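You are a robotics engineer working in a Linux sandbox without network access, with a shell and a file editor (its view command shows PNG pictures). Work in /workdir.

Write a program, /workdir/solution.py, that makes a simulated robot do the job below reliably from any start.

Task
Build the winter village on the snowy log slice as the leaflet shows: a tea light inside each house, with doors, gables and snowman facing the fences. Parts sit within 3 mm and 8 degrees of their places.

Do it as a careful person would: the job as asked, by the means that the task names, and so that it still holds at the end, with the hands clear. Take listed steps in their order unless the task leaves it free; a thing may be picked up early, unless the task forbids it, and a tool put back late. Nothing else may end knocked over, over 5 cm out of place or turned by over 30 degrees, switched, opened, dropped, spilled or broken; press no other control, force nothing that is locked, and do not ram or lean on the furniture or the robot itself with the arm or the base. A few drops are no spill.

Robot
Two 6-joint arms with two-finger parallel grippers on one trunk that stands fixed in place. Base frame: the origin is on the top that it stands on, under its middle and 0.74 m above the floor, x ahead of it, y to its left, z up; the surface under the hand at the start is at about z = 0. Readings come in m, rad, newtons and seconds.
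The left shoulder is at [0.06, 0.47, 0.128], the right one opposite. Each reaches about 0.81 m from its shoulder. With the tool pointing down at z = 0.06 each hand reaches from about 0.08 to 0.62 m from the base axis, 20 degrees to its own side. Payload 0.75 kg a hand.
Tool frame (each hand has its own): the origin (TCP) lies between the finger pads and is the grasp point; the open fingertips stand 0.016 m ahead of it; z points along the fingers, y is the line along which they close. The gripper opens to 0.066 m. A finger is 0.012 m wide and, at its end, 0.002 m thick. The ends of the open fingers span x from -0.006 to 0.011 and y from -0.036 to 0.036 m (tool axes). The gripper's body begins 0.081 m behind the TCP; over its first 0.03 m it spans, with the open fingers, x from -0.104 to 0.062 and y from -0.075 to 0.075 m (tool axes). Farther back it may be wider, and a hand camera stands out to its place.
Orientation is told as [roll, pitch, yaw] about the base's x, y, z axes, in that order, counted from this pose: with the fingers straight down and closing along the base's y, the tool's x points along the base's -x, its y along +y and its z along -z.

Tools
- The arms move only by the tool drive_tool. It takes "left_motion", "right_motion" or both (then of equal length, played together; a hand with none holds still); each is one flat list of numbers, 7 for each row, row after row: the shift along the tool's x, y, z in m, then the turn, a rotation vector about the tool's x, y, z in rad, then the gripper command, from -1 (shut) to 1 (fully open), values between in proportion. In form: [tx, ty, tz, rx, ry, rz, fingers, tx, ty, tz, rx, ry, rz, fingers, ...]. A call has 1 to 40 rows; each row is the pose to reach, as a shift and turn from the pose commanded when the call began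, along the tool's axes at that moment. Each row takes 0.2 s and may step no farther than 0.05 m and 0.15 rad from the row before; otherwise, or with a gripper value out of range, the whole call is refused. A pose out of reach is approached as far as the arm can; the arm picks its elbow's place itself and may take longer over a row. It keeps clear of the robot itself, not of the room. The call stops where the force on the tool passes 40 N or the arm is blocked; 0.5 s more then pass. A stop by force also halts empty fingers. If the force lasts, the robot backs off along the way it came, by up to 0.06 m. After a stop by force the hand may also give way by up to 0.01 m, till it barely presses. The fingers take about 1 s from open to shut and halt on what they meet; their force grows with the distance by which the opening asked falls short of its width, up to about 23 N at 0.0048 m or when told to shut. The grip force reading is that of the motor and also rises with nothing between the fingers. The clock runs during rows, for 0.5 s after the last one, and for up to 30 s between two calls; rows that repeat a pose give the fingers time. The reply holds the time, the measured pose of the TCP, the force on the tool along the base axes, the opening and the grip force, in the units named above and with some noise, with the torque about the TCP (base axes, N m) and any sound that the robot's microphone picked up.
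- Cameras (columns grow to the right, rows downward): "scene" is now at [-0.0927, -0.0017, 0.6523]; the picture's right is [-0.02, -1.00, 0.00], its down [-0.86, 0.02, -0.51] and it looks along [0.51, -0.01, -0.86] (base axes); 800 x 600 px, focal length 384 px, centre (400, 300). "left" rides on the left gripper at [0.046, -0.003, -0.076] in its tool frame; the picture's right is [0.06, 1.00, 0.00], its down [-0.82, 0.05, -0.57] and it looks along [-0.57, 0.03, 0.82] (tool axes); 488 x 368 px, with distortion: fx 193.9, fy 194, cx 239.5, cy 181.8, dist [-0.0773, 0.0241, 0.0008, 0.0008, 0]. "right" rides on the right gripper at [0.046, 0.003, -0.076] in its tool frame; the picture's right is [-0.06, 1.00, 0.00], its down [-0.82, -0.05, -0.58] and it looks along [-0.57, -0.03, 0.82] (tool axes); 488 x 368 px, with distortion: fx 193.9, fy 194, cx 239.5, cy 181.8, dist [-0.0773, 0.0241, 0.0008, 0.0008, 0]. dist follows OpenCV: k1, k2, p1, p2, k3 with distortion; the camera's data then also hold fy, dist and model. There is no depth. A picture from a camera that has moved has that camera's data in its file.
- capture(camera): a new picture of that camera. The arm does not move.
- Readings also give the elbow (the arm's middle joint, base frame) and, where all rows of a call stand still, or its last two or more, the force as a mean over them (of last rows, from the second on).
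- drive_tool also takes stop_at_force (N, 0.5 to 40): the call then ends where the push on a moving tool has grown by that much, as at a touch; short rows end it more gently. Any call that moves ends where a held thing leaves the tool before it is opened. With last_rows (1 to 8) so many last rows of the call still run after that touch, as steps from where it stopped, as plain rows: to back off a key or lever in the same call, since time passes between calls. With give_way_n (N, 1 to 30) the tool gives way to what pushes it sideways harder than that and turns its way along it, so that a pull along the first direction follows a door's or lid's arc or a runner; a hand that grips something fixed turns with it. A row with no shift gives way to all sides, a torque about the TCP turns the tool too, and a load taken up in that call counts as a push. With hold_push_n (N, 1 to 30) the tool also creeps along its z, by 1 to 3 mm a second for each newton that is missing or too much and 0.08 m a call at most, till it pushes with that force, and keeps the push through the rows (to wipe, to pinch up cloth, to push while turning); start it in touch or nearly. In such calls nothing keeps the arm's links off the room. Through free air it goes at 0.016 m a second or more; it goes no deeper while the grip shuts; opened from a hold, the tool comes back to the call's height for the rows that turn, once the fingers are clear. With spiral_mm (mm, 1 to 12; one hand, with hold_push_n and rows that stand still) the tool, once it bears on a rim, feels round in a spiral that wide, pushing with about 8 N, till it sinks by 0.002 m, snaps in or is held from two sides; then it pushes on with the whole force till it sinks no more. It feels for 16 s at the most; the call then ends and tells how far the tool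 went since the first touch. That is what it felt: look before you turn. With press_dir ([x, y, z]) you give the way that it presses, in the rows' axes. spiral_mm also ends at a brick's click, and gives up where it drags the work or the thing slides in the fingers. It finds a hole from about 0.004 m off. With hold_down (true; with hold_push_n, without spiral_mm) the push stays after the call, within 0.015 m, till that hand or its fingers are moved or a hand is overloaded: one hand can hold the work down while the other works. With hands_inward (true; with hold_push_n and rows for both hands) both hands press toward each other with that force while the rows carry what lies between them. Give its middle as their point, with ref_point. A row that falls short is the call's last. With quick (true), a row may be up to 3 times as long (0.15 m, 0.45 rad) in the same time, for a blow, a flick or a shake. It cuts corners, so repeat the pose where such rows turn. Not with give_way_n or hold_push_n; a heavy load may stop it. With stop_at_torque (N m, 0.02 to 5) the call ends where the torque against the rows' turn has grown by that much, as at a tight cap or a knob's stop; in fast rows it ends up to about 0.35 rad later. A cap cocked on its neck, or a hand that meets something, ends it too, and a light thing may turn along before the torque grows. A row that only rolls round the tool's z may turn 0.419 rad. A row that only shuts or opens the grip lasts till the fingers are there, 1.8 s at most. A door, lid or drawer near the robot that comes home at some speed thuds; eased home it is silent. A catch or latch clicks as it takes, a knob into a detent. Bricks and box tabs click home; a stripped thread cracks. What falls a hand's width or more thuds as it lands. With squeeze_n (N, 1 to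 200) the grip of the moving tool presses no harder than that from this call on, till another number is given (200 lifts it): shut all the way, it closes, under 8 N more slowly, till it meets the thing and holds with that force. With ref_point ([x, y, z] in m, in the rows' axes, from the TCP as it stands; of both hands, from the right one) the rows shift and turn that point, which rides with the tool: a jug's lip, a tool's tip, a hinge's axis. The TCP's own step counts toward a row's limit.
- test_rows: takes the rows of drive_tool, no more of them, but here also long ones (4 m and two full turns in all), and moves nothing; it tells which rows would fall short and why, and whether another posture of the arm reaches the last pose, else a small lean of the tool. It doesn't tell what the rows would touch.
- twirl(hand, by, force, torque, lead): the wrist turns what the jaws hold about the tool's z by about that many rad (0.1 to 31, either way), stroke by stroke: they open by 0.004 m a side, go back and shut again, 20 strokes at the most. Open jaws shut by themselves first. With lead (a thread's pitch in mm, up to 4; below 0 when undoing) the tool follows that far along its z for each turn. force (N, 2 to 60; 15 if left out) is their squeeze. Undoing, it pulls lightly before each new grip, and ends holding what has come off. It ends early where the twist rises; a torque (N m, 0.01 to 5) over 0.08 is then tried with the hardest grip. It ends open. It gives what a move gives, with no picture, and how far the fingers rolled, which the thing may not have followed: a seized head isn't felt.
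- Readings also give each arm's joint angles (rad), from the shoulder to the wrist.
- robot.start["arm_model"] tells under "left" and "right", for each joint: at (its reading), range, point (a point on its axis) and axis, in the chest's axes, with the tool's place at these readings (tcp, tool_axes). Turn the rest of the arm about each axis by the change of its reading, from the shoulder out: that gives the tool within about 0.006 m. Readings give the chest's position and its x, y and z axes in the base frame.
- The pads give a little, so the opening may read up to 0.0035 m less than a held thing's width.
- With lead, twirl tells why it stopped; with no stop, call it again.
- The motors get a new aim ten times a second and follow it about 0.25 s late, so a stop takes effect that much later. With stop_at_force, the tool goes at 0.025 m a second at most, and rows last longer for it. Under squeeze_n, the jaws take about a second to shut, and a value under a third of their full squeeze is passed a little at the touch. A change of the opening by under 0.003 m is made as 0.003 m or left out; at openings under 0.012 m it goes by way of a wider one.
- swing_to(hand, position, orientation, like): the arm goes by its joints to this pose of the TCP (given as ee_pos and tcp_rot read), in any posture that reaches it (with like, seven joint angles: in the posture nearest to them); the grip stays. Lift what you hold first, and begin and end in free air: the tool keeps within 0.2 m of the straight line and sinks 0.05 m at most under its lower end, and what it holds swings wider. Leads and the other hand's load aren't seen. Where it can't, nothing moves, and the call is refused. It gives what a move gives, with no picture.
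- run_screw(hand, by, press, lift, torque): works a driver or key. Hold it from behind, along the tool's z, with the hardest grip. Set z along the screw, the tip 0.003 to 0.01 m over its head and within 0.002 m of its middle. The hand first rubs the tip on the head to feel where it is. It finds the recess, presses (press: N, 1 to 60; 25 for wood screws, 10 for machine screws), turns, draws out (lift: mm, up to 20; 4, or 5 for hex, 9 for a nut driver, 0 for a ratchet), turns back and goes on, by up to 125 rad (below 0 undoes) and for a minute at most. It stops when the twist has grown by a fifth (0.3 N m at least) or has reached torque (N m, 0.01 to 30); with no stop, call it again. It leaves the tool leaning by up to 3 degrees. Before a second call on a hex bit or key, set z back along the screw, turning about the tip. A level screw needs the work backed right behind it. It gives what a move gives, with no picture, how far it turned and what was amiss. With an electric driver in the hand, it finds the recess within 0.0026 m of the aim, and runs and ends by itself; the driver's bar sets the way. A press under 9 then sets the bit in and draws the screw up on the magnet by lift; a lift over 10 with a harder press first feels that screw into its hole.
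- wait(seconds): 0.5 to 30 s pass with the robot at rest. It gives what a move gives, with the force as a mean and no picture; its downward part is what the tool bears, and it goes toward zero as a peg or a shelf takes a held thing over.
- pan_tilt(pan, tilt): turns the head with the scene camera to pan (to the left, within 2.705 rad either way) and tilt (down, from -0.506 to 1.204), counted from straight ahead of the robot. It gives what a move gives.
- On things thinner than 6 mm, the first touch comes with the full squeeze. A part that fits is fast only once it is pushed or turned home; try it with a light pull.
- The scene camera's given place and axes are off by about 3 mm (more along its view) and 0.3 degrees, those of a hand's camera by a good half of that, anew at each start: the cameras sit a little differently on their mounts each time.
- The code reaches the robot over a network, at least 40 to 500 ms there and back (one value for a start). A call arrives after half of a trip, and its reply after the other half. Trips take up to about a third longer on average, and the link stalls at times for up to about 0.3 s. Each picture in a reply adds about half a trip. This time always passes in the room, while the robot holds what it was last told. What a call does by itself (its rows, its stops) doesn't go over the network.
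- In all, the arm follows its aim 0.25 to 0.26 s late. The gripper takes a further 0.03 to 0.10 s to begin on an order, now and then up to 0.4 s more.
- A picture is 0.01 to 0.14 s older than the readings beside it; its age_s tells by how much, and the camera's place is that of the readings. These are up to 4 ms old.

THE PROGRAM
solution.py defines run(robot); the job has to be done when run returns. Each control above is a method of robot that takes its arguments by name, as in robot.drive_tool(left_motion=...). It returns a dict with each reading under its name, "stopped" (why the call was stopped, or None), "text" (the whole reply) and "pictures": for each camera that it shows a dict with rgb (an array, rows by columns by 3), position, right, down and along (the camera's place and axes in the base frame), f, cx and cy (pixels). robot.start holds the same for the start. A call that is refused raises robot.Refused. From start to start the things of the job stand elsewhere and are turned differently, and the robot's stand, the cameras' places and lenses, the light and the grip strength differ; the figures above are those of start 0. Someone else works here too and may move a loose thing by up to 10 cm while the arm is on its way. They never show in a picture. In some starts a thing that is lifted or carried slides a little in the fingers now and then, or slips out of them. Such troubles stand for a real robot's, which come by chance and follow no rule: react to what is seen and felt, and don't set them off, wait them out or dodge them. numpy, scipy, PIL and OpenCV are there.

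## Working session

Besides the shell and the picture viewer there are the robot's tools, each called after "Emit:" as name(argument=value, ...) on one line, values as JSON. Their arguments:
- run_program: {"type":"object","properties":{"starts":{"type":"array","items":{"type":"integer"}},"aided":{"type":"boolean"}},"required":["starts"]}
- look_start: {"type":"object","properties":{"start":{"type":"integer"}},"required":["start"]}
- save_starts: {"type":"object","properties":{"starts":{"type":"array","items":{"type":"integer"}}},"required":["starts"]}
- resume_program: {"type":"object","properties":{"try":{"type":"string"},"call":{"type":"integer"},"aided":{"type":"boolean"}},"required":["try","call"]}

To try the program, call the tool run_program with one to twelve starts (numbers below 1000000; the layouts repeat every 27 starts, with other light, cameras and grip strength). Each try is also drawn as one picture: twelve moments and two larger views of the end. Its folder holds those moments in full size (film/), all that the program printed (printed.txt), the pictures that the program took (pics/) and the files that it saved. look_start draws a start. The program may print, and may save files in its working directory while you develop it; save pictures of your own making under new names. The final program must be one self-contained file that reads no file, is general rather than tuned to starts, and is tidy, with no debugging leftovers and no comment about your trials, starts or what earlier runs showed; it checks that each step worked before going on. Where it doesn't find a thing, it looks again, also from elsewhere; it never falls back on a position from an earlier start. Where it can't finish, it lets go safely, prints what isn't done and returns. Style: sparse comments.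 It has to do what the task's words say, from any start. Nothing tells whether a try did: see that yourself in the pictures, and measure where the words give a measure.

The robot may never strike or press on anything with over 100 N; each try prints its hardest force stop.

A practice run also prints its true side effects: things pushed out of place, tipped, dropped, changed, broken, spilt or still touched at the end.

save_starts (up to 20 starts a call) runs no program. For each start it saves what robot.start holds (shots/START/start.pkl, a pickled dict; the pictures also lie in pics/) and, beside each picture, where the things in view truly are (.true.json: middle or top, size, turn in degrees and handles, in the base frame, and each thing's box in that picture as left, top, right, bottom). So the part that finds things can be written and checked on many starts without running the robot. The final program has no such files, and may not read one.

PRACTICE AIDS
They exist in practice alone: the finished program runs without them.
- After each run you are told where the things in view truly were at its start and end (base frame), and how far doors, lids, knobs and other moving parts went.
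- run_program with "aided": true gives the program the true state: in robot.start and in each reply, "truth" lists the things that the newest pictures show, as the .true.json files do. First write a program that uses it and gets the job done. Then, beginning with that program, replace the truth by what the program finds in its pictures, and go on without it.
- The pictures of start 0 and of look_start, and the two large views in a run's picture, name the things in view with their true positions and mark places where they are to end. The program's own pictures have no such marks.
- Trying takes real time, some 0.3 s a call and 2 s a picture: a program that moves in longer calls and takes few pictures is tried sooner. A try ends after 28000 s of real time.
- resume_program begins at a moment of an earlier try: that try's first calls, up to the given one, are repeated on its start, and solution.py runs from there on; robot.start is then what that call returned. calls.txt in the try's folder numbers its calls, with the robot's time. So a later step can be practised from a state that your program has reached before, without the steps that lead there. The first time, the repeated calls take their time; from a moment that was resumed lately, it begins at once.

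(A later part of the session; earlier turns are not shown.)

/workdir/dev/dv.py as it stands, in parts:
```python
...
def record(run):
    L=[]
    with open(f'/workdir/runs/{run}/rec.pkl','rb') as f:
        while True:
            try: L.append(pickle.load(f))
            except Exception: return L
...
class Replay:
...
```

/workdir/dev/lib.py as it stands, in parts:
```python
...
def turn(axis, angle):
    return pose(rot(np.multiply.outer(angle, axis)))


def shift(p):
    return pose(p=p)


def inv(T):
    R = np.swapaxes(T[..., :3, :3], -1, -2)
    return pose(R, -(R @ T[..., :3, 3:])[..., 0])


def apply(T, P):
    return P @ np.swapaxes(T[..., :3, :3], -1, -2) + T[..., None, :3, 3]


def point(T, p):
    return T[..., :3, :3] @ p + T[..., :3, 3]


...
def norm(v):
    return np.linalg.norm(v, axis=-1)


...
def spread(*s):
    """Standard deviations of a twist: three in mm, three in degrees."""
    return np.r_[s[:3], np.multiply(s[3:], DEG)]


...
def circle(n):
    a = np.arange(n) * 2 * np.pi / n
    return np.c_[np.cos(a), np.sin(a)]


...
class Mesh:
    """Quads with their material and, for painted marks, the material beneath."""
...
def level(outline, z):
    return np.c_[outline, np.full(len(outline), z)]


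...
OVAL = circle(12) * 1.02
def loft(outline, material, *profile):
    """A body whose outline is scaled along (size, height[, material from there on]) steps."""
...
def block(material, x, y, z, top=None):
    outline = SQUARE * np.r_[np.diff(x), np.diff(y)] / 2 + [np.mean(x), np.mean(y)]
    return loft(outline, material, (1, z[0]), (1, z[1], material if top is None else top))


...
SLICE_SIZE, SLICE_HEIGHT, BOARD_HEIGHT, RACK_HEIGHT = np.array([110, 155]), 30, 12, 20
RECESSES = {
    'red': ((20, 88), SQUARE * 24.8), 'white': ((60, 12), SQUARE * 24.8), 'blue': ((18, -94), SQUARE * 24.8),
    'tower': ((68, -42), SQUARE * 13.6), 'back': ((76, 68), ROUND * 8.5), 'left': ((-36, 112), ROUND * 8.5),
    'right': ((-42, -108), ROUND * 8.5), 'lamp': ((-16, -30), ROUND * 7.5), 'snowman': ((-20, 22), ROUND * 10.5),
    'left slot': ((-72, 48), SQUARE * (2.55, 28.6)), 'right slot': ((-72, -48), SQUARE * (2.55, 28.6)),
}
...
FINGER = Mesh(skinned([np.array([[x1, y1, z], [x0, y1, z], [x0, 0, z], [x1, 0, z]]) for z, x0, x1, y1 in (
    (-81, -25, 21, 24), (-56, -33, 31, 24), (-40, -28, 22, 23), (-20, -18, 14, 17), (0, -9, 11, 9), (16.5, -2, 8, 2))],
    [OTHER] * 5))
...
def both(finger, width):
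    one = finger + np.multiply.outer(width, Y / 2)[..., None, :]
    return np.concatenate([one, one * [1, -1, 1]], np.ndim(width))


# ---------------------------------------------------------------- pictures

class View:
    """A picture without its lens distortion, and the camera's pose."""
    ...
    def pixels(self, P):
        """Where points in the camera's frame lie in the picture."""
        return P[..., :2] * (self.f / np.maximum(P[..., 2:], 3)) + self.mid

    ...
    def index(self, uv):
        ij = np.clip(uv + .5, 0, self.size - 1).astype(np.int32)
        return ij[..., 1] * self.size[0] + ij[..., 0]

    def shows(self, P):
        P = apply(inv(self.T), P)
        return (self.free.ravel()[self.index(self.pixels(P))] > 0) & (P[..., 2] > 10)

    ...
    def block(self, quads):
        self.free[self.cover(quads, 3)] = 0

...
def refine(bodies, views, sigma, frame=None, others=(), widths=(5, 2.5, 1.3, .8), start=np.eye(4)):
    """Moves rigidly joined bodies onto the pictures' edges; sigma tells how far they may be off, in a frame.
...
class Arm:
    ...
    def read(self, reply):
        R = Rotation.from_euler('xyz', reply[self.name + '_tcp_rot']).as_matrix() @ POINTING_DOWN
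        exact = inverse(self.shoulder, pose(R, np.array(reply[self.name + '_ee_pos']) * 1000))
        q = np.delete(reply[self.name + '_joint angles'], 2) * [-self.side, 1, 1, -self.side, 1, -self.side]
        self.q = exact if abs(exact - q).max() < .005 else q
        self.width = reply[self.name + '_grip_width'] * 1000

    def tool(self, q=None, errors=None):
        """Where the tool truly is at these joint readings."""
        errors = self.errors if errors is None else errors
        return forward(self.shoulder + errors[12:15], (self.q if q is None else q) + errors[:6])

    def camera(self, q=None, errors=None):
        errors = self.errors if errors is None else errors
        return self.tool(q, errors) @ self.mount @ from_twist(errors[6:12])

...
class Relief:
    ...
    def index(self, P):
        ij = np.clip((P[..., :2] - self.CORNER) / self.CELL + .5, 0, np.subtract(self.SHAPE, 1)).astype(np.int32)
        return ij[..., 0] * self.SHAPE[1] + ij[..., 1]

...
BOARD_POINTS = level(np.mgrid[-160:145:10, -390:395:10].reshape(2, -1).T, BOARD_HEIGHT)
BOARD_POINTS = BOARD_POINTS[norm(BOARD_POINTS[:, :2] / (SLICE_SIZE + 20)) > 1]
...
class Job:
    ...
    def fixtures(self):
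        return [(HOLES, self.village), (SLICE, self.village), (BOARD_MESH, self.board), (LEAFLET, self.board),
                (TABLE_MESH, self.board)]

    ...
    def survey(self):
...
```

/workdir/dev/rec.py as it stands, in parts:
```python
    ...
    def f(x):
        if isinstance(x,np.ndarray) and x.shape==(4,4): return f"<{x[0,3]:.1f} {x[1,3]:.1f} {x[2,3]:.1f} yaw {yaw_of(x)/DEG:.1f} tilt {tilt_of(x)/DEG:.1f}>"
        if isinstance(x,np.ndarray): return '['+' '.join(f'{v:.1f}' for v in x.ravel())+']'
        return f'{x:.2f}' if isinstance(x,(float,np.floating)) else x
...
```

```bash
cd /workdir && grep -v "cal \|found" runs/011_start1/log.txt | cut -c1-200; echo; grep -v "cal \|found\|settle" runs/011_start2/log.txt | cut -c1-200
```

```text
[38] PLAN 0 tea light 2.28
[38] grasp left 57.00 57.00 <239.5 288.5 39.0 yaw -75.4 tilt 0.0> <349.5 85.4 60.0 yaw -60.0 tilt 0.0>
[40] look tea light [-0.1 -0.5 -0.5 -0.0 -0.0 0.1] 0.81 81.75
[41] settle [-0.3 0.1 -0.6 -0.3 0.1 0.4] [0.0 0.0 0.0 0.0 0.0 0.0] [1.8 13.1 5.5 -1.5 -2.5 2.3]
[42] settle [0.5 0.5 -1.9 0.1 0.3 -0.1] [0.0 7.4 0.0 4.2 -3.1 0.0] [1.8 13.2 5.5 -1.5 -2.5 2.3]
[43] settle [0.6 0.6 -0.5 -0.0 0.3 -0.1] [3.2 0.0 0.0 0.0 0.0 0.0] [1.8 13.2 4.7 1.5 -2.5 2.3]
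[44] grip tea light [0.5 0.7 0.5] 33.80 35
[46] hold tea light [-0.3 -0.2 -0.8 0.0 -1.2 0.1] 0.74 95.50 33.80
[48] hold tea light [-0.1 -0.0 0.4 0.1 0.5 -0.3] 0.69 94.86 33.80
[48] village [328.1 -0.1 42.0 -0.0 -0.0 0.0] 0.91 120.17
[48] rel [1.5 2.1 27.9 0.7 -0.8 0.6]
[49] settle [-0.8 3.0 -3.4 0.7 0.4 0.1] [0.0 7.1 0.0 4.9 9.7 -3.5] [1.8 19.1 5.5 -1.5 -2.5 2.3]
[50] settle [0.2 0.1 0.4 0.0 -0.0 0.1] [0.0 0.0 0.0 0.0 0.0 0.0] [0.7 19.1 0.2 1.5 2.5 -2.3]
[51] hold tea light [-0.9 0.1 0.7 0.2 3.2 -0.2] 0.65 93.31 33.80
[51] village [328.1 -0.1 42.1 -0.1 -0.0 -0.0] 0.91 127.43
[51] rel [-0.2 0.3 9.8 2.5 -2.1 0.1]
[51] settle [1.1 -0.9 -0.3 -3.3 -2.3 -0.1] [0.0 0.0 0.0 0.0 -6.3 26.2] [0.7 19.1 0.2 1.5 2.5 -2.3]
[52] settle [0.8 -1.7 -0.4 -3.6 -2.1 1.3] [0.0 0.0 0.0 0.0 -8.3 -45.8] [1.4 16.7 -0.8 1.5 -2.5 2.3]
[53] settle [-0.6 -0.4 -0.0 -3.2 -1.8 -1.1] [0.0 0.0 0.0 -3.5 0.0 17.7] [1.2 14.6 -0.4 0.0 -2.5 -2.3]
[54] settle [-1.1 0.9 0.2 -2.9 -1.7 -0.7] [0.0 0.0 0.0 -1.7 6.3 0.0] [0.8 15.1 -1.4 -1.5 2.5 2.3]
[55] settle [-0.2 1.1 0.2 -2.8 -1.9 -0.3] [0.0 0.0 0.0 2.1 4.3 0.0] [0.8 19.2 -1.4 -1.5 2.5 -2.3]
[56] settle [1.0 -0.6 -0.2 -3.2 -2.2 -0.4] [0.0 0.0 0.0 2.1 -5.0 0.0] [0.9 19.1 -2.7 1.5 2.5 -1.2]
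[57] settle [-0.8 0.3 0.1 -3.0 -1.8 -0.2] [0.0 0.0 0.0 -2.2 3.1 0.0] [0.8 18.3 -2.4 1.5 -2.5 -2.3]
[58] settle [-0.2 0.3 0.0 -3.0 -1.9 -0.2] [0.0 0.0 0.0 0.0 0.0 0.0] [1.0 17.2 -1.2 -1.5 2.5 -1.8]
[59] lower 7.00 [0.9 -0.9 3.1] [0.9 9.7 5.3 -2.4 -2.0 2.7]
[60] lower 10.11 [0.8 -0.5 4.2] [0.6 12.4 4.8 -2.4 -4.0 0.3]
[61] reached tea light 0 4.21 3
[62] hold tea light [-0.5 -0.0 0.0 0.2 2.7 0.1] 0.60 67.96 33.80
[62] village [327.8 -0.1 42.2 -0.1 -0.0 -0.0] 0.89 138.17
[62] rel [0.4 0.3 -1.8 5.0 -4.3 0.1]
[66] village [326.2 2.2 42.2 -0.1 0.0 0.1] 0.91 161.69
[66] placed tea light [-0.0 0.2 -1.8 2.1 -1.5 0.1]
[66] PLAN 1 tea light 2.76
[66] grasp left 57.00 57.00 <114.9 242.9 27.3 yaw -164.9 tilt 7.5> <386.2 12.8 60.4 yaw -89.9 tilt 7.6>
[68] look tea light [0.2 -1.0 -0.9 -0.0 0.0 -0.8] 0.76 88.08
[69] settle [-0.6 -0.1 -1.2 0.0 0.2 0.0] [0.0 0.0 0.0 -3.2 0.0 0.0] [1.8 12.6 5.5 -1.5 -2.5 2.3]
[70] settle [-0.5 -0.2 -2.4 -0.1 0.2 -0.1] [0.0 10.6 0.0 -4.3 -5.4 0.0] [1.8 12.8 5.5 -1.5 -2.5 2.3]
[71] settle [-0.2 -0.5 0.5 -0.2 -0.2 0.1] [0.0 -2.2 0.0 -2.6 0.0 0.0] [-1.8 12.8 3.6 -1.5 -2.5 -2.3]
[72] grip tea light [-0.4 0.5 -0.4] 33.80 35
[74] hold tea light [-0.7 -0.2 0.7 -0.1 -1.8 -0.4] 0.64 96.45 33.80
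[76] hold tea light [-1.0 -0.0 0.2 -0.3 4.5 -0.5] 0.69 96.74 33.80
[76] village [326.3 2.6 42.2 -0.0 -0.0 0.1] 0.91 116.05
[76] rel [0.5 -1.5 31.9 1.1 4.4 0.2]
[77] settle [-0.3 -1.4 0.0 -0.1 -0.0 -0.3] [0.0 0.0 0.0 -4.8 -3.7 6.3] [1.8 -20.7 5.5 -1.5 -2.5 2.3]
[78] settle [0.3 -0.7 0.3 0.2 -0.1 0.1] [0.0 0.0 0.0 0.0 -2.8 0.0] [1.6 -19.3 1.2 -1.5 -2.5 2.3]
[79] hold tea light [0.1 0.0 -0.5 0.1 -0.3 -0.1] 0.26 95.85 33.80
[79] village [326.5 2.8 42.3 -0.1 -0.0 0.1] 0.54 116.49
[79] rel [-0.7 -0.3 11.2 -0.3 -0.3 -0.1]
[79] settle [1.2 -1.5 -0.3 -0.3 -0.7 0.1] [0.0 0.0 0.0 0.0 -9.0 0.0] [1.6 -19.3 1.2 -1.5 -2.5 2.3]
[80] settle [-0.1 0.1 0.0 0.1 -0.4 0.1] [0.0 0.0 0.0 0.0 0.0 0.0] [1.6 -20.3 2.6 -1.3 -2.5 2.3]
[81] lower 7.00 [-0.1 0.3 1.7] [0.5 15.0 5.9 -2.6 -8.3 1.5]
[82] reached tea light 0 1.73 3
[83] hold tea light [1.2 -0.2 -0.2 -0.3 -2.4 0.0] 0.21 67.28 33.80
Traceback (most recent call last):
  File "solution.py", line 1392, in run
    try: _main(_Rec(robot))
         ~~~~~^^^^^^^^^^^^^
  File "solution.py", line 1346, in run
    job.build(index)
    ~~~~~~~~~^^^^^^^
  File "solution.py", line 1339, in build
    self.insert(plan, index)
    ~~~~~~~~~~~^^^^^^^^^^^^^
  File "solution.py", line 1304, in insert
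    look()
    ~~~~^^
  File "solution.py", line 1282, in look
    self.check_hold(arm, view)
    ~~~~~~~~~~~~~~~^^^^^^^^^^^
  File "solution.py", line 1239, in check_hold
    raise Setback(f'the {part.kind} is not in the fingers as it was')
<run_path>.Setback: the tea light is not in the fingers as it was
END calls 83 wall 135 in calls 119

[38] PLAN 0 tea light 2.20
[38] grasp left 57.00 57.00 <186.3 47.4 39.0 yaw -27.6 tilt 0.0> <350.1 85.9 60.0 yaw -45.0 tilt 0.0>
[40] look tea light [-0.1 -0.4 -0.2 -0.0 -0.0 -0.1] 0.80 80.44
[44] grip tea light [0.2 -0.5 0.5] 33.70 35
[46] hold tea light [-0.3 -0.1 -0.4 -0.5 -0.9 0.2] 0.67 94.94 33.70
[48] hold tea light [-0.9 0.1 1.1 0.3 2.7 0.9] 0.69 97.61 33.70
[48] village [327.6 -0.3 42.0 0.0 0.1 -0.1] 0.90 113.05
[48] rel [1.9 -0.2 29.4 -2.3 0.2 -0.8]
[50] hold tea light [-0.2 0.0 0.3 0.1 0.3 0.1] 0.72 94.94 33.70
[50] village [327.6 -0.5 42.0 0.2 0.1 -0.1] 0.88 102.51
[50] rel [0.2 0.2 10.9 -0.5 -0.4 -0.4]
[58] lower 7.00 [0.8 -0.9 3.1] [-0.8 22.4 4.2 1.0 -4.3 0.6]
[59] lower 10.09 [-0.2 0.1 4.6] [0.4 26.4 2.8 -0.7 -10.2 2.5]
[60] reached tea light 0 4.60 3
[61] hold tea light [-0.5 0.1 0.5 -0.6 -0.0 0.0] 0.69 67.39 33.70
[61] village [327.5 -0.6 42.2 0.1 0.2 -0.2] 0.86 99.72
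[61] rel [0.2 1.1 -2.1 -0.8 0.7 0.2]
[65] village [327.7 -0.5 42.2 -0.1 0.2 -0.0] 0.92 154.99
[65] placed tea light [-0.7 -0.2 -1.6 -0.4 0.2 0.1]
[65] PLAN 1 tea light 3.54
[65] grasp left 57.00 57.00 <189.3 -45.4 41.8 yaw -12.5 tilt 7.5> <388.6 10.2 62.8 yaw -60.0 tilt 7.5>
[67] look tea light [0.2 -0.5 -0.5 -0.0 -0.0 0.4] 0.72 86.96
[72] grip tea light [0.3 0.2 0.1] 33.80 35
[74] hold tea light [-1.1 0.3 -3.1 1.0 -2.1 -0.4] 0.58 98.90 33.80
[76] hold tea light [-0.7 -0.3 0.0 -0.6 4.1 -0.1] 0.67 98.59 33.80
[76] village [327.3 -0.1 42.0 -0.1 0.2 -0.1] 0.91 77.24
[76] rel [-3.1 0.7 33.4 -1.3 -3.0 0.2]
[80] hold tea light [0.0 0.0 -0.1 -0.1 -0.0 -0.6] 0.70 98.65 33.80
[80] village [327.4 -0.1 42.4 -0.1 0.2 -0.1] 0.89 93.00
[80] rel [1.1 -0.5 9.9 -0.2 0.2 0.3]
[89] lower 7.00 [-0.5 -0.0 2.0] [1.0 18.5 -1.5 2.3 -1.1 0.5]
[90] reached tea light 0 1.99 3
[91] hold tea light [-0.2 -0.0 0.3 0.3 -0.3 0.2] 0.57 68.64 33.70
[91] village [327.6 0.1 42.4 -0.0 0.2 -0.1] 0.89 101.54
[91] rel [-0.4 -0.1 0.2 0.3 0.5 -0.1]
[95] village [327.5 0.1 42.0 -0.1 0.2 -0.1] 0.92 118.12
[95] placed tea light [0.1 -0.4 -0.7 -0.1 -0.1 -0.2]
[95] PLAN 2 tea light 5.11
[95] grasp left 57.00 57.00 <167.8 301.6 41.8 yaw 30.6 tilt 22.5> <344.8 -92.9 62.9 yaw -60.1 tilt 22.5>
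[97] look tea light [-0.2 -1.0 -0.3 0.0 -0.0 0.6] 0.64 95.03
[101] grip tea light [0.2 -0.4 -0.1] 33.80 35
[103] hold tea light [-1.2 0.0 0.9 0.2 1.7 -0.5] 0.65 96.72 33.80
[105] hold tea light [-0.2 -0.1 0.6 0.3 -0.1 -0.1] 0.68 96.83 33.80
[105] village [327.8 0.5 42.2 0.0 0.3 -0.1] 0.85 87.73
[105] rel [-0.4 -0.8 35.0 0.2 0.9 -0.3]
[107] hold tea light [0.1 0.0 -0.1 -0.3 0.1 -0.2] 0.73 96.94 33.80
[107] village [327.9 1.5 41.8 0.0 0.3 -0.2] 0.57 91.72
[107] rel [-1.3 -1.1 10.3 -0.2 -0.4 0.1]
[111] lower 7.00 [-0.1 1.5 2.1] [-0.4 15.6 -3.2 -1.0 -3.5 -0.0]
[112] reached tea light 0 2.05 3
[113] hold tea light [0.2 -0.0 -0.5 -0.1 0.9 -0.1] 0.64 66.99 33.80
[113] village [327.9 1.5 41.8 0.0 0.3 -0.2] 0.02 79.73
[113] rel [25.9 -19.3 -1.2 -0.3 -1.7 0.2]
[117] village [327.9 1.5 41.8 0.0 0.3 -0.3] 0.01 1.99
[117] placed tea light [1027981634.8 -581828662.1 749229.2 0.3 1.3 0.5]
[117] face red house [0.0 -347.7 -1146.0 -1152.9]
[117] PLAN 3 red house inf
Traceback (most recent call last):
  File "solution.py", line 1392, in run
    try: _main(_Rec(robot))
         ~~~~~^^^^^^^^^^^^^
  File "solution.py", line 1346, in run
    job.build(index)
    ~~~~~~~~~^^^^^^^
  File "solution.py", line 1336, in build
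    raise Setback('no plan')
<run_path>.Setback: no plan
END calls 117 wall 168 in calls 151
```

```bash
cd /workdir && cat > dev/ov.py <<'E'
import sys,glob,cv2,numpy as np
run=sys.argv[1];lo=int(sys.argv[2]) if len(sys.argv)>2 else 0;hi=int(sys.argv[3]) if len(sys.argv)>3 else 10**6;tag=sys.argv[4] if len(sys.argv)>4 else ''
F=[f for f in sorted(glob.glob(f'/workdir/runs/{run}/ov/*{tag}*.jpg')) if lo<=int(f.split('/')[-1][:4])<=hi]
I=[cv2.imread(f) for f in F];n=min(6,len(I));I+=[I[0]*0]*(-len(I)%n)
cv2.imwrite('/workdir/pics/ov.jpg',np.vstack([np.hstack(I[i:i+n]) for i in range(0,len(I),n)]));print(len(F))
E
python dev/ov.py 011_start1
```

```text
11
```

View /workdir/pics/ov.jpg

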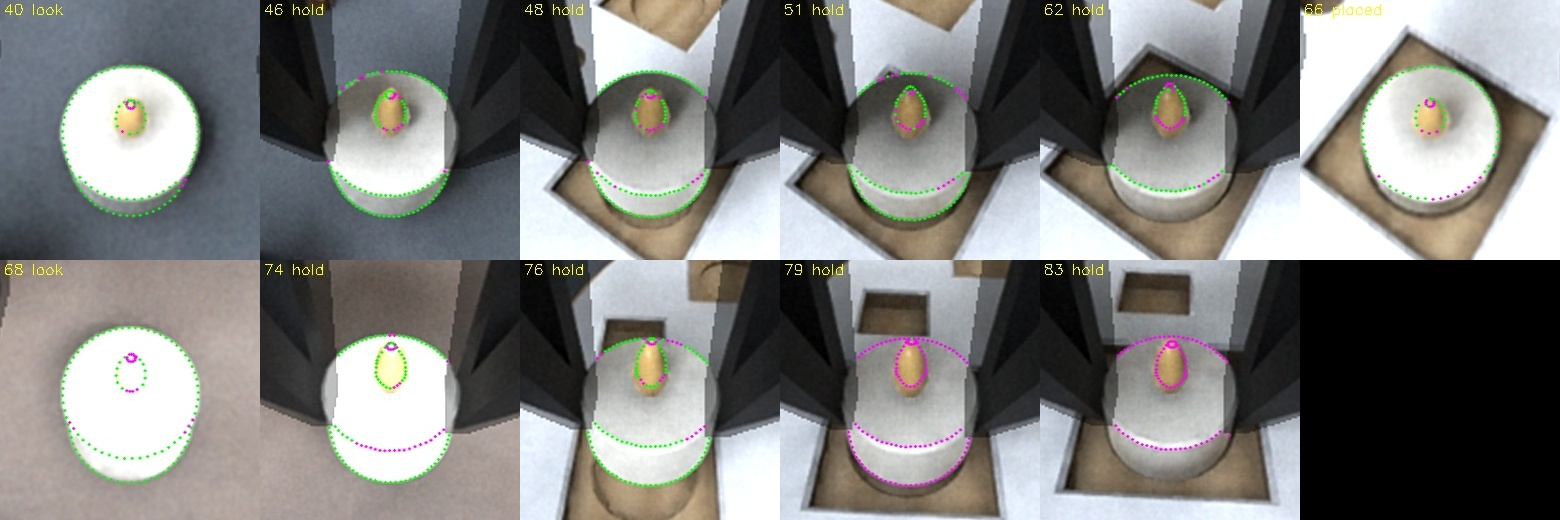

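```bash
cd /workdir/dev && export OMP_NUM_THREADS=1 OPENBLAS_NUM_THREADS=1 && cat > e1.py <<'E'
from dv import *
import sys
run=sys.argv[1];L=record(run);j=Job(Replay(run));n=lib.note;lib.note=lambda *a:None
j.survey()
SN=level(np.mgrid[-100:100:6,-150:150:6].reshape(2,-1).T,0);SN=SN[norm(SN[:,:2]/(SLICE_SIZE*.9))<1]
for i,(n,k,r,dt) in enumerate(L):
    if n=='capture' and k['camera']=='left':
        a=j.arms[0];a.read(r);v=View(r['pictures']['left'],a.camera(),[apply(a.tool(),both(FINGER.quads,a.width))]);o=[]
        for P in (apply(j.board,BOARD_POINTS),apply(j.village,SN)):
            s=P[v.shows(P)];S=v.grey.reshape(-1,3)[v.index(v.pixels(apply(inv(v.T),s)))];n0=len(S)
            if not o: S=S[(S[:,2]>1.04*S[:,0])&(S[:,1]<215)]
            m=np.median(S,0) if len(S) else np.ones(3);o.append(f'{n0} {len(S)} {m} {m/m[1]}')
        print(i,o)
im=[cv2.resize(L[i][2]['pictures']['left']['rgb'][::-1,::-1][60:260,110:390],None,fx=2.8,fy=2.8,interpolation=cv2.INTER_CUBIC) for i in (75,82)]
cv2.imwrite('/workdir/pics/a.jpg',np.hstack(im)[...,::-1])
E
python e1.py 011_start1
```

```text
Traceback (most recent call last):
  File "/workdir/dev/e1.py", line 8, in <module>
    a=j.arms[0];a.read(r);v=View(r['pictures']['left'],a.camera(),[apply(a.tool(),both(FINGER.quads,a.width))]);o=[]
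                ~~~~~~^^^
  File "/workdir/dev/lib.py", line 769, in read
    R = Rotation.from_euler('xyz', reply[self.name + '_tcp_rot']).as_matrix() @ POINTING_DOWN
                                   ~~~~~^^^^^^^^^^^^^^^^^^^^^^^^
KeyError: 'left_tcp_rot'
```

View /workdir/pics/a.jpg

```text
The path /workdir/pics/a.jpg does not exist. Please provide a valid path.
```

```bash
cd /workdir/dev && export OMP_NUM_THREADS=1 OPENBLAS_NUM_THREADS=1 && sed -i 's/a.read(r);v=View/a.read(next(L[m][2] for m in range(i,-1,-1) if "left_tcp_rot" in L[m][2]));v=View/' e1.py && python e1.py 011_start1
```

```text
5 ['611 503 [64. 70. 77.] [0.91 1.   1.1 ]', '1126 1126 [235. 242. 248.] [0.97 1.   1.02]']
7 ['729 497 [76. 84. 93.] [0.9  1.   1.11]', '1128 1128 [220. 228. 237.] [0.96 1.   1.04]']
9 ['554 388 [58. 63. 69.] [0.92 1.   1.1 ]', '948 948 [232. 239. 247.] [0.97 1.   1.03]']
11 ['507 408 [77.  83.5 92. ] [0.92 1.   1.1 ]', '0 0 [1. 1. 1.] [1. 1. 1.]']
13 ['536 363 [64. 69. 75.] [0.93 1.   1.09]', '332 332 [246. 248. 247.] [0.99 1.   1.  ]']
15 ['1526 899 [81. 89. 98.] [0.91 1.   1.1 ]', '1183 1183 [254. 254. 254.] [1. 1. 1.]']
17 ['672 521 [63. 69. 76.] [0.91 1.   1.1 ]', '682 682 [250. 252. 253.] [0.99 1.   1.  ]']
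19 ['323 296 [ 98. 108. 121.] [0.91 1.   1.12]', '561 561 [253. 254. 254.] [1. 1. 1.]']
39 ['961 528 [ 85.  94. 104.] [0.9  1.   1.11]', '1205 1205 [254. 254. 254.] [1. 1. 1.]']
45 ['448 226 [70.5 77.  86. ] [0.92 1.   1.12]', '842 842 [254. 254. 254.] [1. 1. 1.]']
47 ['174 145 [52. 58. 64.] [0.9 1.  1.1]', '539 539 [175. 181. 188.] [0.97 1.   1.04]']
50 ['150 141 [49. 54. 60.] [0.91 1.   1.11]', '494 494 [158. 164. 172.] [0.96 1.   1.05]']
61 ['138 116 [53. 57. 64.] [0.93 1.   1.12]', '450 450 [170.  177.  184.5] [0.96 1.   1.04]']
65 ['328 219 [60. 66. 72.] [0.91 1.   1.09]', '716 716 [209.5 217.  227.5] [0.97 1.   1.05]']
67 ['44 44 [118.  131.5 146. ] [0.9  1.   1.11]', '0 0 [1. 1. 1.] [1. 1. 1.]']
73 ['27 27 [115. 130. 144.] [0.88 1.   1.11]', '0 0 [1. 1. 1.] [1. 1. 1.]']
75 ['368 282 [57.  65.  72.5] [0.88 1.   1.12]', '569 569 [189. 196. 205.] [0.96 1.   1.05]']
78 ['357 310 [58. 74. 78.] [0.78 1.   1.05]', '474 474 [172. 178. 186.] [0.97 1.   1.04]']
82 ['350 311 [61. 80. 81.] [0.76 1.   1.01]', '420 420 [167.  173.5 181. ] [0.96 1.   1.04]']
```

View /workdir/pics/a.jpg

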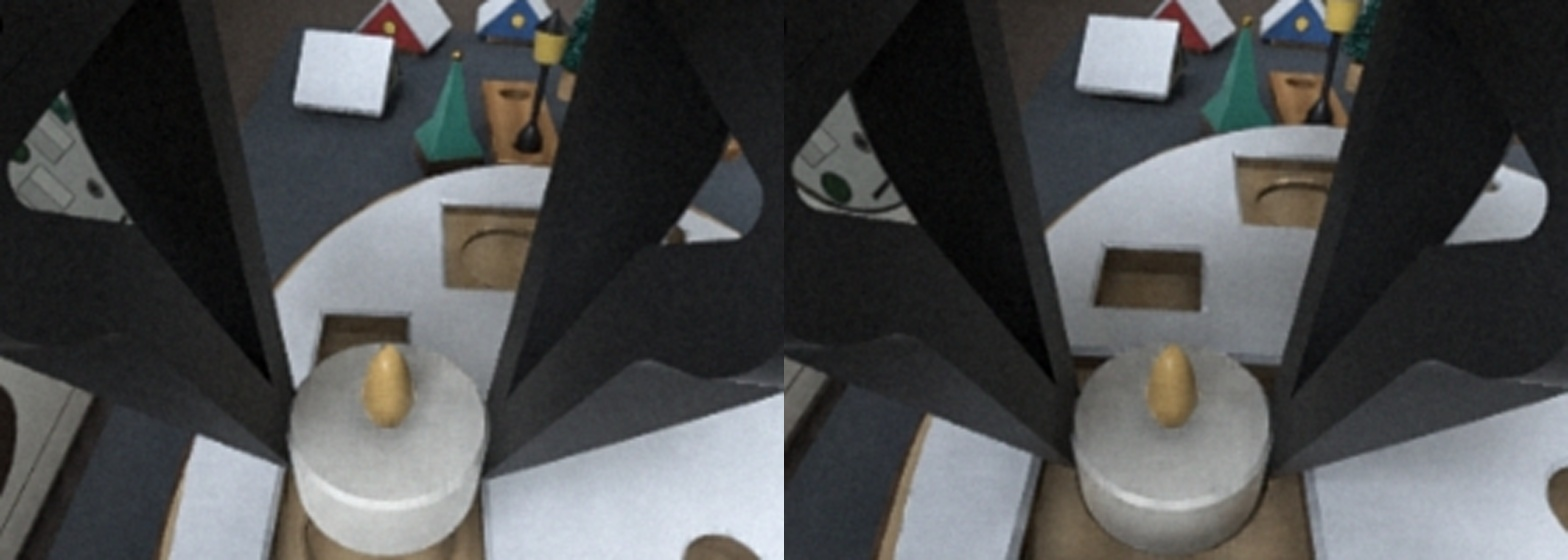

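```bash
cd /workdir/dev && export OMP_NUM_THREADS=1 OPENBLAS_NUM_THREADS=1 && cat > e2.py <<'E'
from dv import *
run='011_start2';L=record(run);j=Job(Replay(run));lib.note=lambda *a:None
j.survey();a=j.arms[0];out=[]
def rect(v,T,at,r,k=7):
    g=np.mgrid[r:-r:-1/k,r:-r:-1/k];P=np.stack([g[0]+at[0],g[1]+at[1],0*g[0]],-1)
    uv=v.pixels(apply(inv(v.T)@T,P.reshape(-1,3))).reshape(P.shape[:2]+(2,)).astype(np.float32)
    return cv2.resize(cv2.remap(v.rgb,uv,None,cv2.INTER_CUBIC),(400,400))
for i,names in ((47,['red','white']),(64,['red','white']),(94,['white','tower','lamp','snowman'])):
    a.read(L[i-1][2]);v=View(L[i][2]['pictures']['left'],a.camera(),[apply(a.tool(),both(FINGER.quads,a.width))])
    T=refine(j.fixtures()[:2],[v],spread(1.5,1.5,1,.2,.2,.4),j.village,[],(4,2.5,1.3,.8))[0]@j.village
    for n in names:
        at,o=RECESSES[n];r=abs(o).max()*1.35;im=rect(v,T,at,r)
        for p in np.concatenate([np.linspace(o[i-1],o[i],2 if len(o)>4 else 7) for i in range(len(o))]): cv2.circle(im,(int((200-p[1]/r*200)),int((200-p[0]/r*200))),1,(255,0,0),-1)
        cv2.putText(im,f'{i} {n} cam {(point(inv(T),v.T[:3,3])-[*at,0]).round()}',(3,14),0,.5,(255,0,0),1);out.append(im)
cv2.imwrite('/workdir/pics/a.jpg',np.vstack([np.hstack(out[:4]),np.hstack(out[4:])])[...,::-1])
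E
python e2.py
```

```text
(no output)
```

View /workdir/pics/a.jpg

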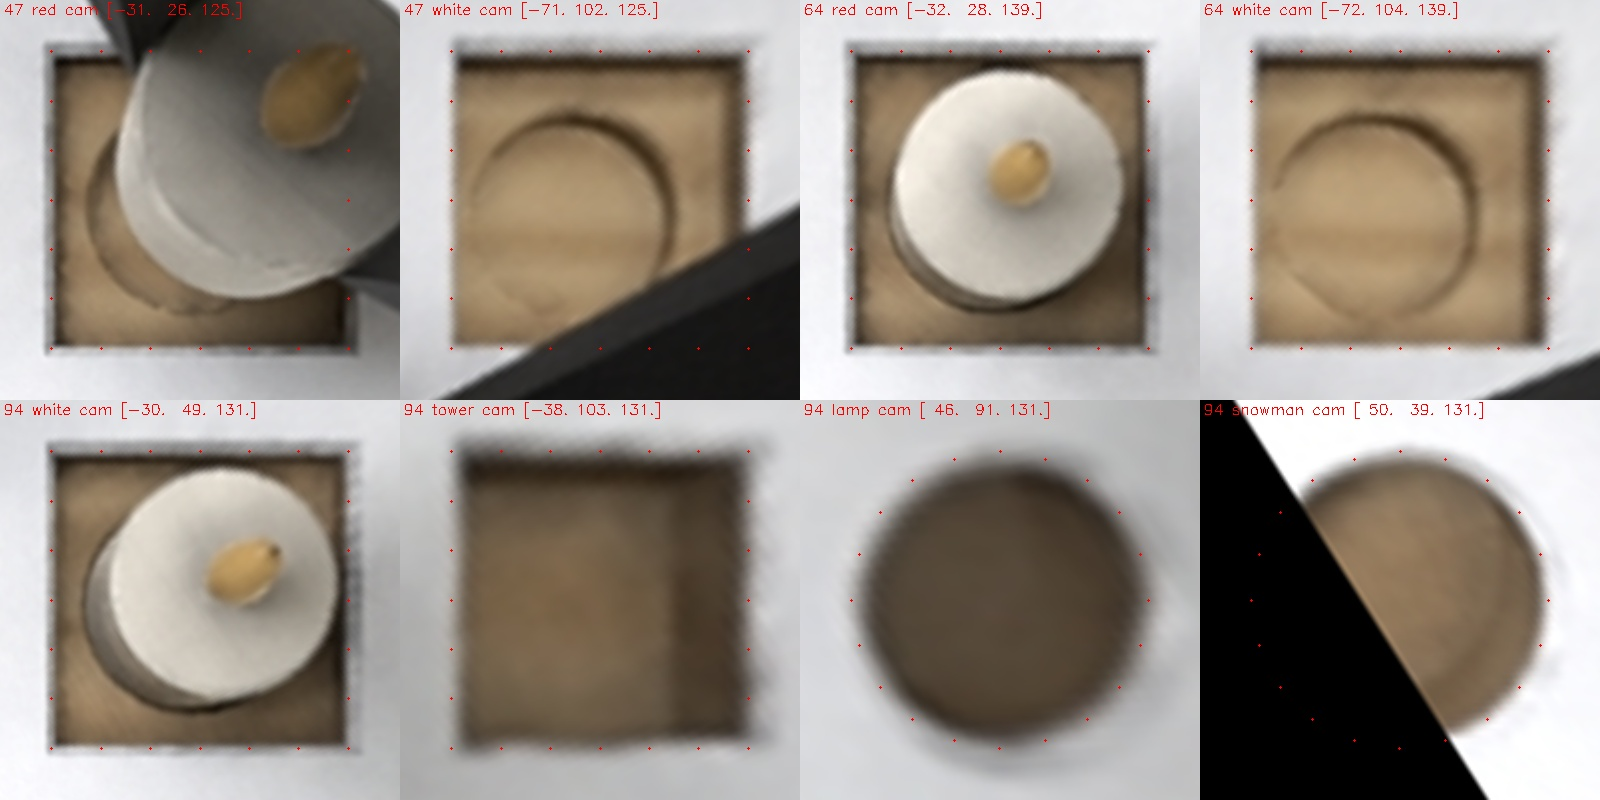

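```bash
cd /workdir/dev && export OMP_NUM_THREADS=1 OPENBLAS_NUM_THREADS=1 && cat > e3.py <<'E'
from dv import *
lib.note=lambda *a:None
R=[];S=np.arange(-9,6,.1)
for run in ('011_start2','011_start1'):
  L=record(run);j=Job(Replay(run));j.survey();a=j.arms[0]
  for i in [i for i,l in enumerate(L) if l[0]=='capture' and i>46]:
    a.read(L[i-1][2]);v=View(L[i][2]['pictures']['left'],a.camera(),[apply(a.tool(),both(FINGER.quads,a.width))])
    if a.width<40: v.block(apply(a.tool()@shift([3,0,17]),Mesh(loft(OVAL,0,(21,-22),(21,14))).quads))
    T=refine(j.fixtures()[:2],[v],spread(1.5,1.5,1,.2,.2,.4),j.village,[],(4,2.5,1.3,.8))[0]@j.village
    cam=point(inv(T),v.T[:3,3])
    for n in ('red','white','blue','tower'):
        at,o=RECESSES[n];h=o[0,0]
        for k in range(4):
            d=turn(Z,k*np.pi/2)[:3,:3];P=np.r_[at,0]+(h+S)[:,None,None]*d[:,0]+np.linspace(-h*.7,h*.7,25)[:,None]*d[:,1]
            W=apply(T,P.reshape(-1,3));ok=v.shows(W).reshape(P.shape[:2]).all(0)
            C=apply(inv(v.T),W);uv=v.pixels(C).reshape(P.shape[:2]+(2,)).astype(np.float32);res=.1/norm(np.diff(uv[:,12],axis=0)).mean()
            if ok.sum()<12 or res>.75: continue
            pr=np.median(cv2.remap(v.grey,uv,None,cv2.INTER_CUBIC)[:,ok],1)
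            tan=((np.r_[at,0]+h*d[:,0]-cam)@d[:,0])/cam[2];R.append((tan,res,n,pr))
R.sort(key=lambda r:r[0]);print(len(R))
im=np.array([r[3]/r[3][-10:].mean()*230 for r in R]).clip(0,255).astype(np.uint8);im=cv2.resize(im,None,fx=8,fy=16,interpolation=cv2.INTER_NEAREST)
for k,r in enumerate(R): cv2.putText(im,f'{r[0]:.2f} {r[1]:.2f} {r[2]}',(1060,k*16+12),0,.4,(255,0,0),1)
for s in range(-9,6): im[::4,int((s+9)*80)]=(255,0,0) if s else (0,0,255)
cv2.imwrite('/workdir/pics/a.jpg',im[...,::-1])
E
python e3.py
```

```text
25
```

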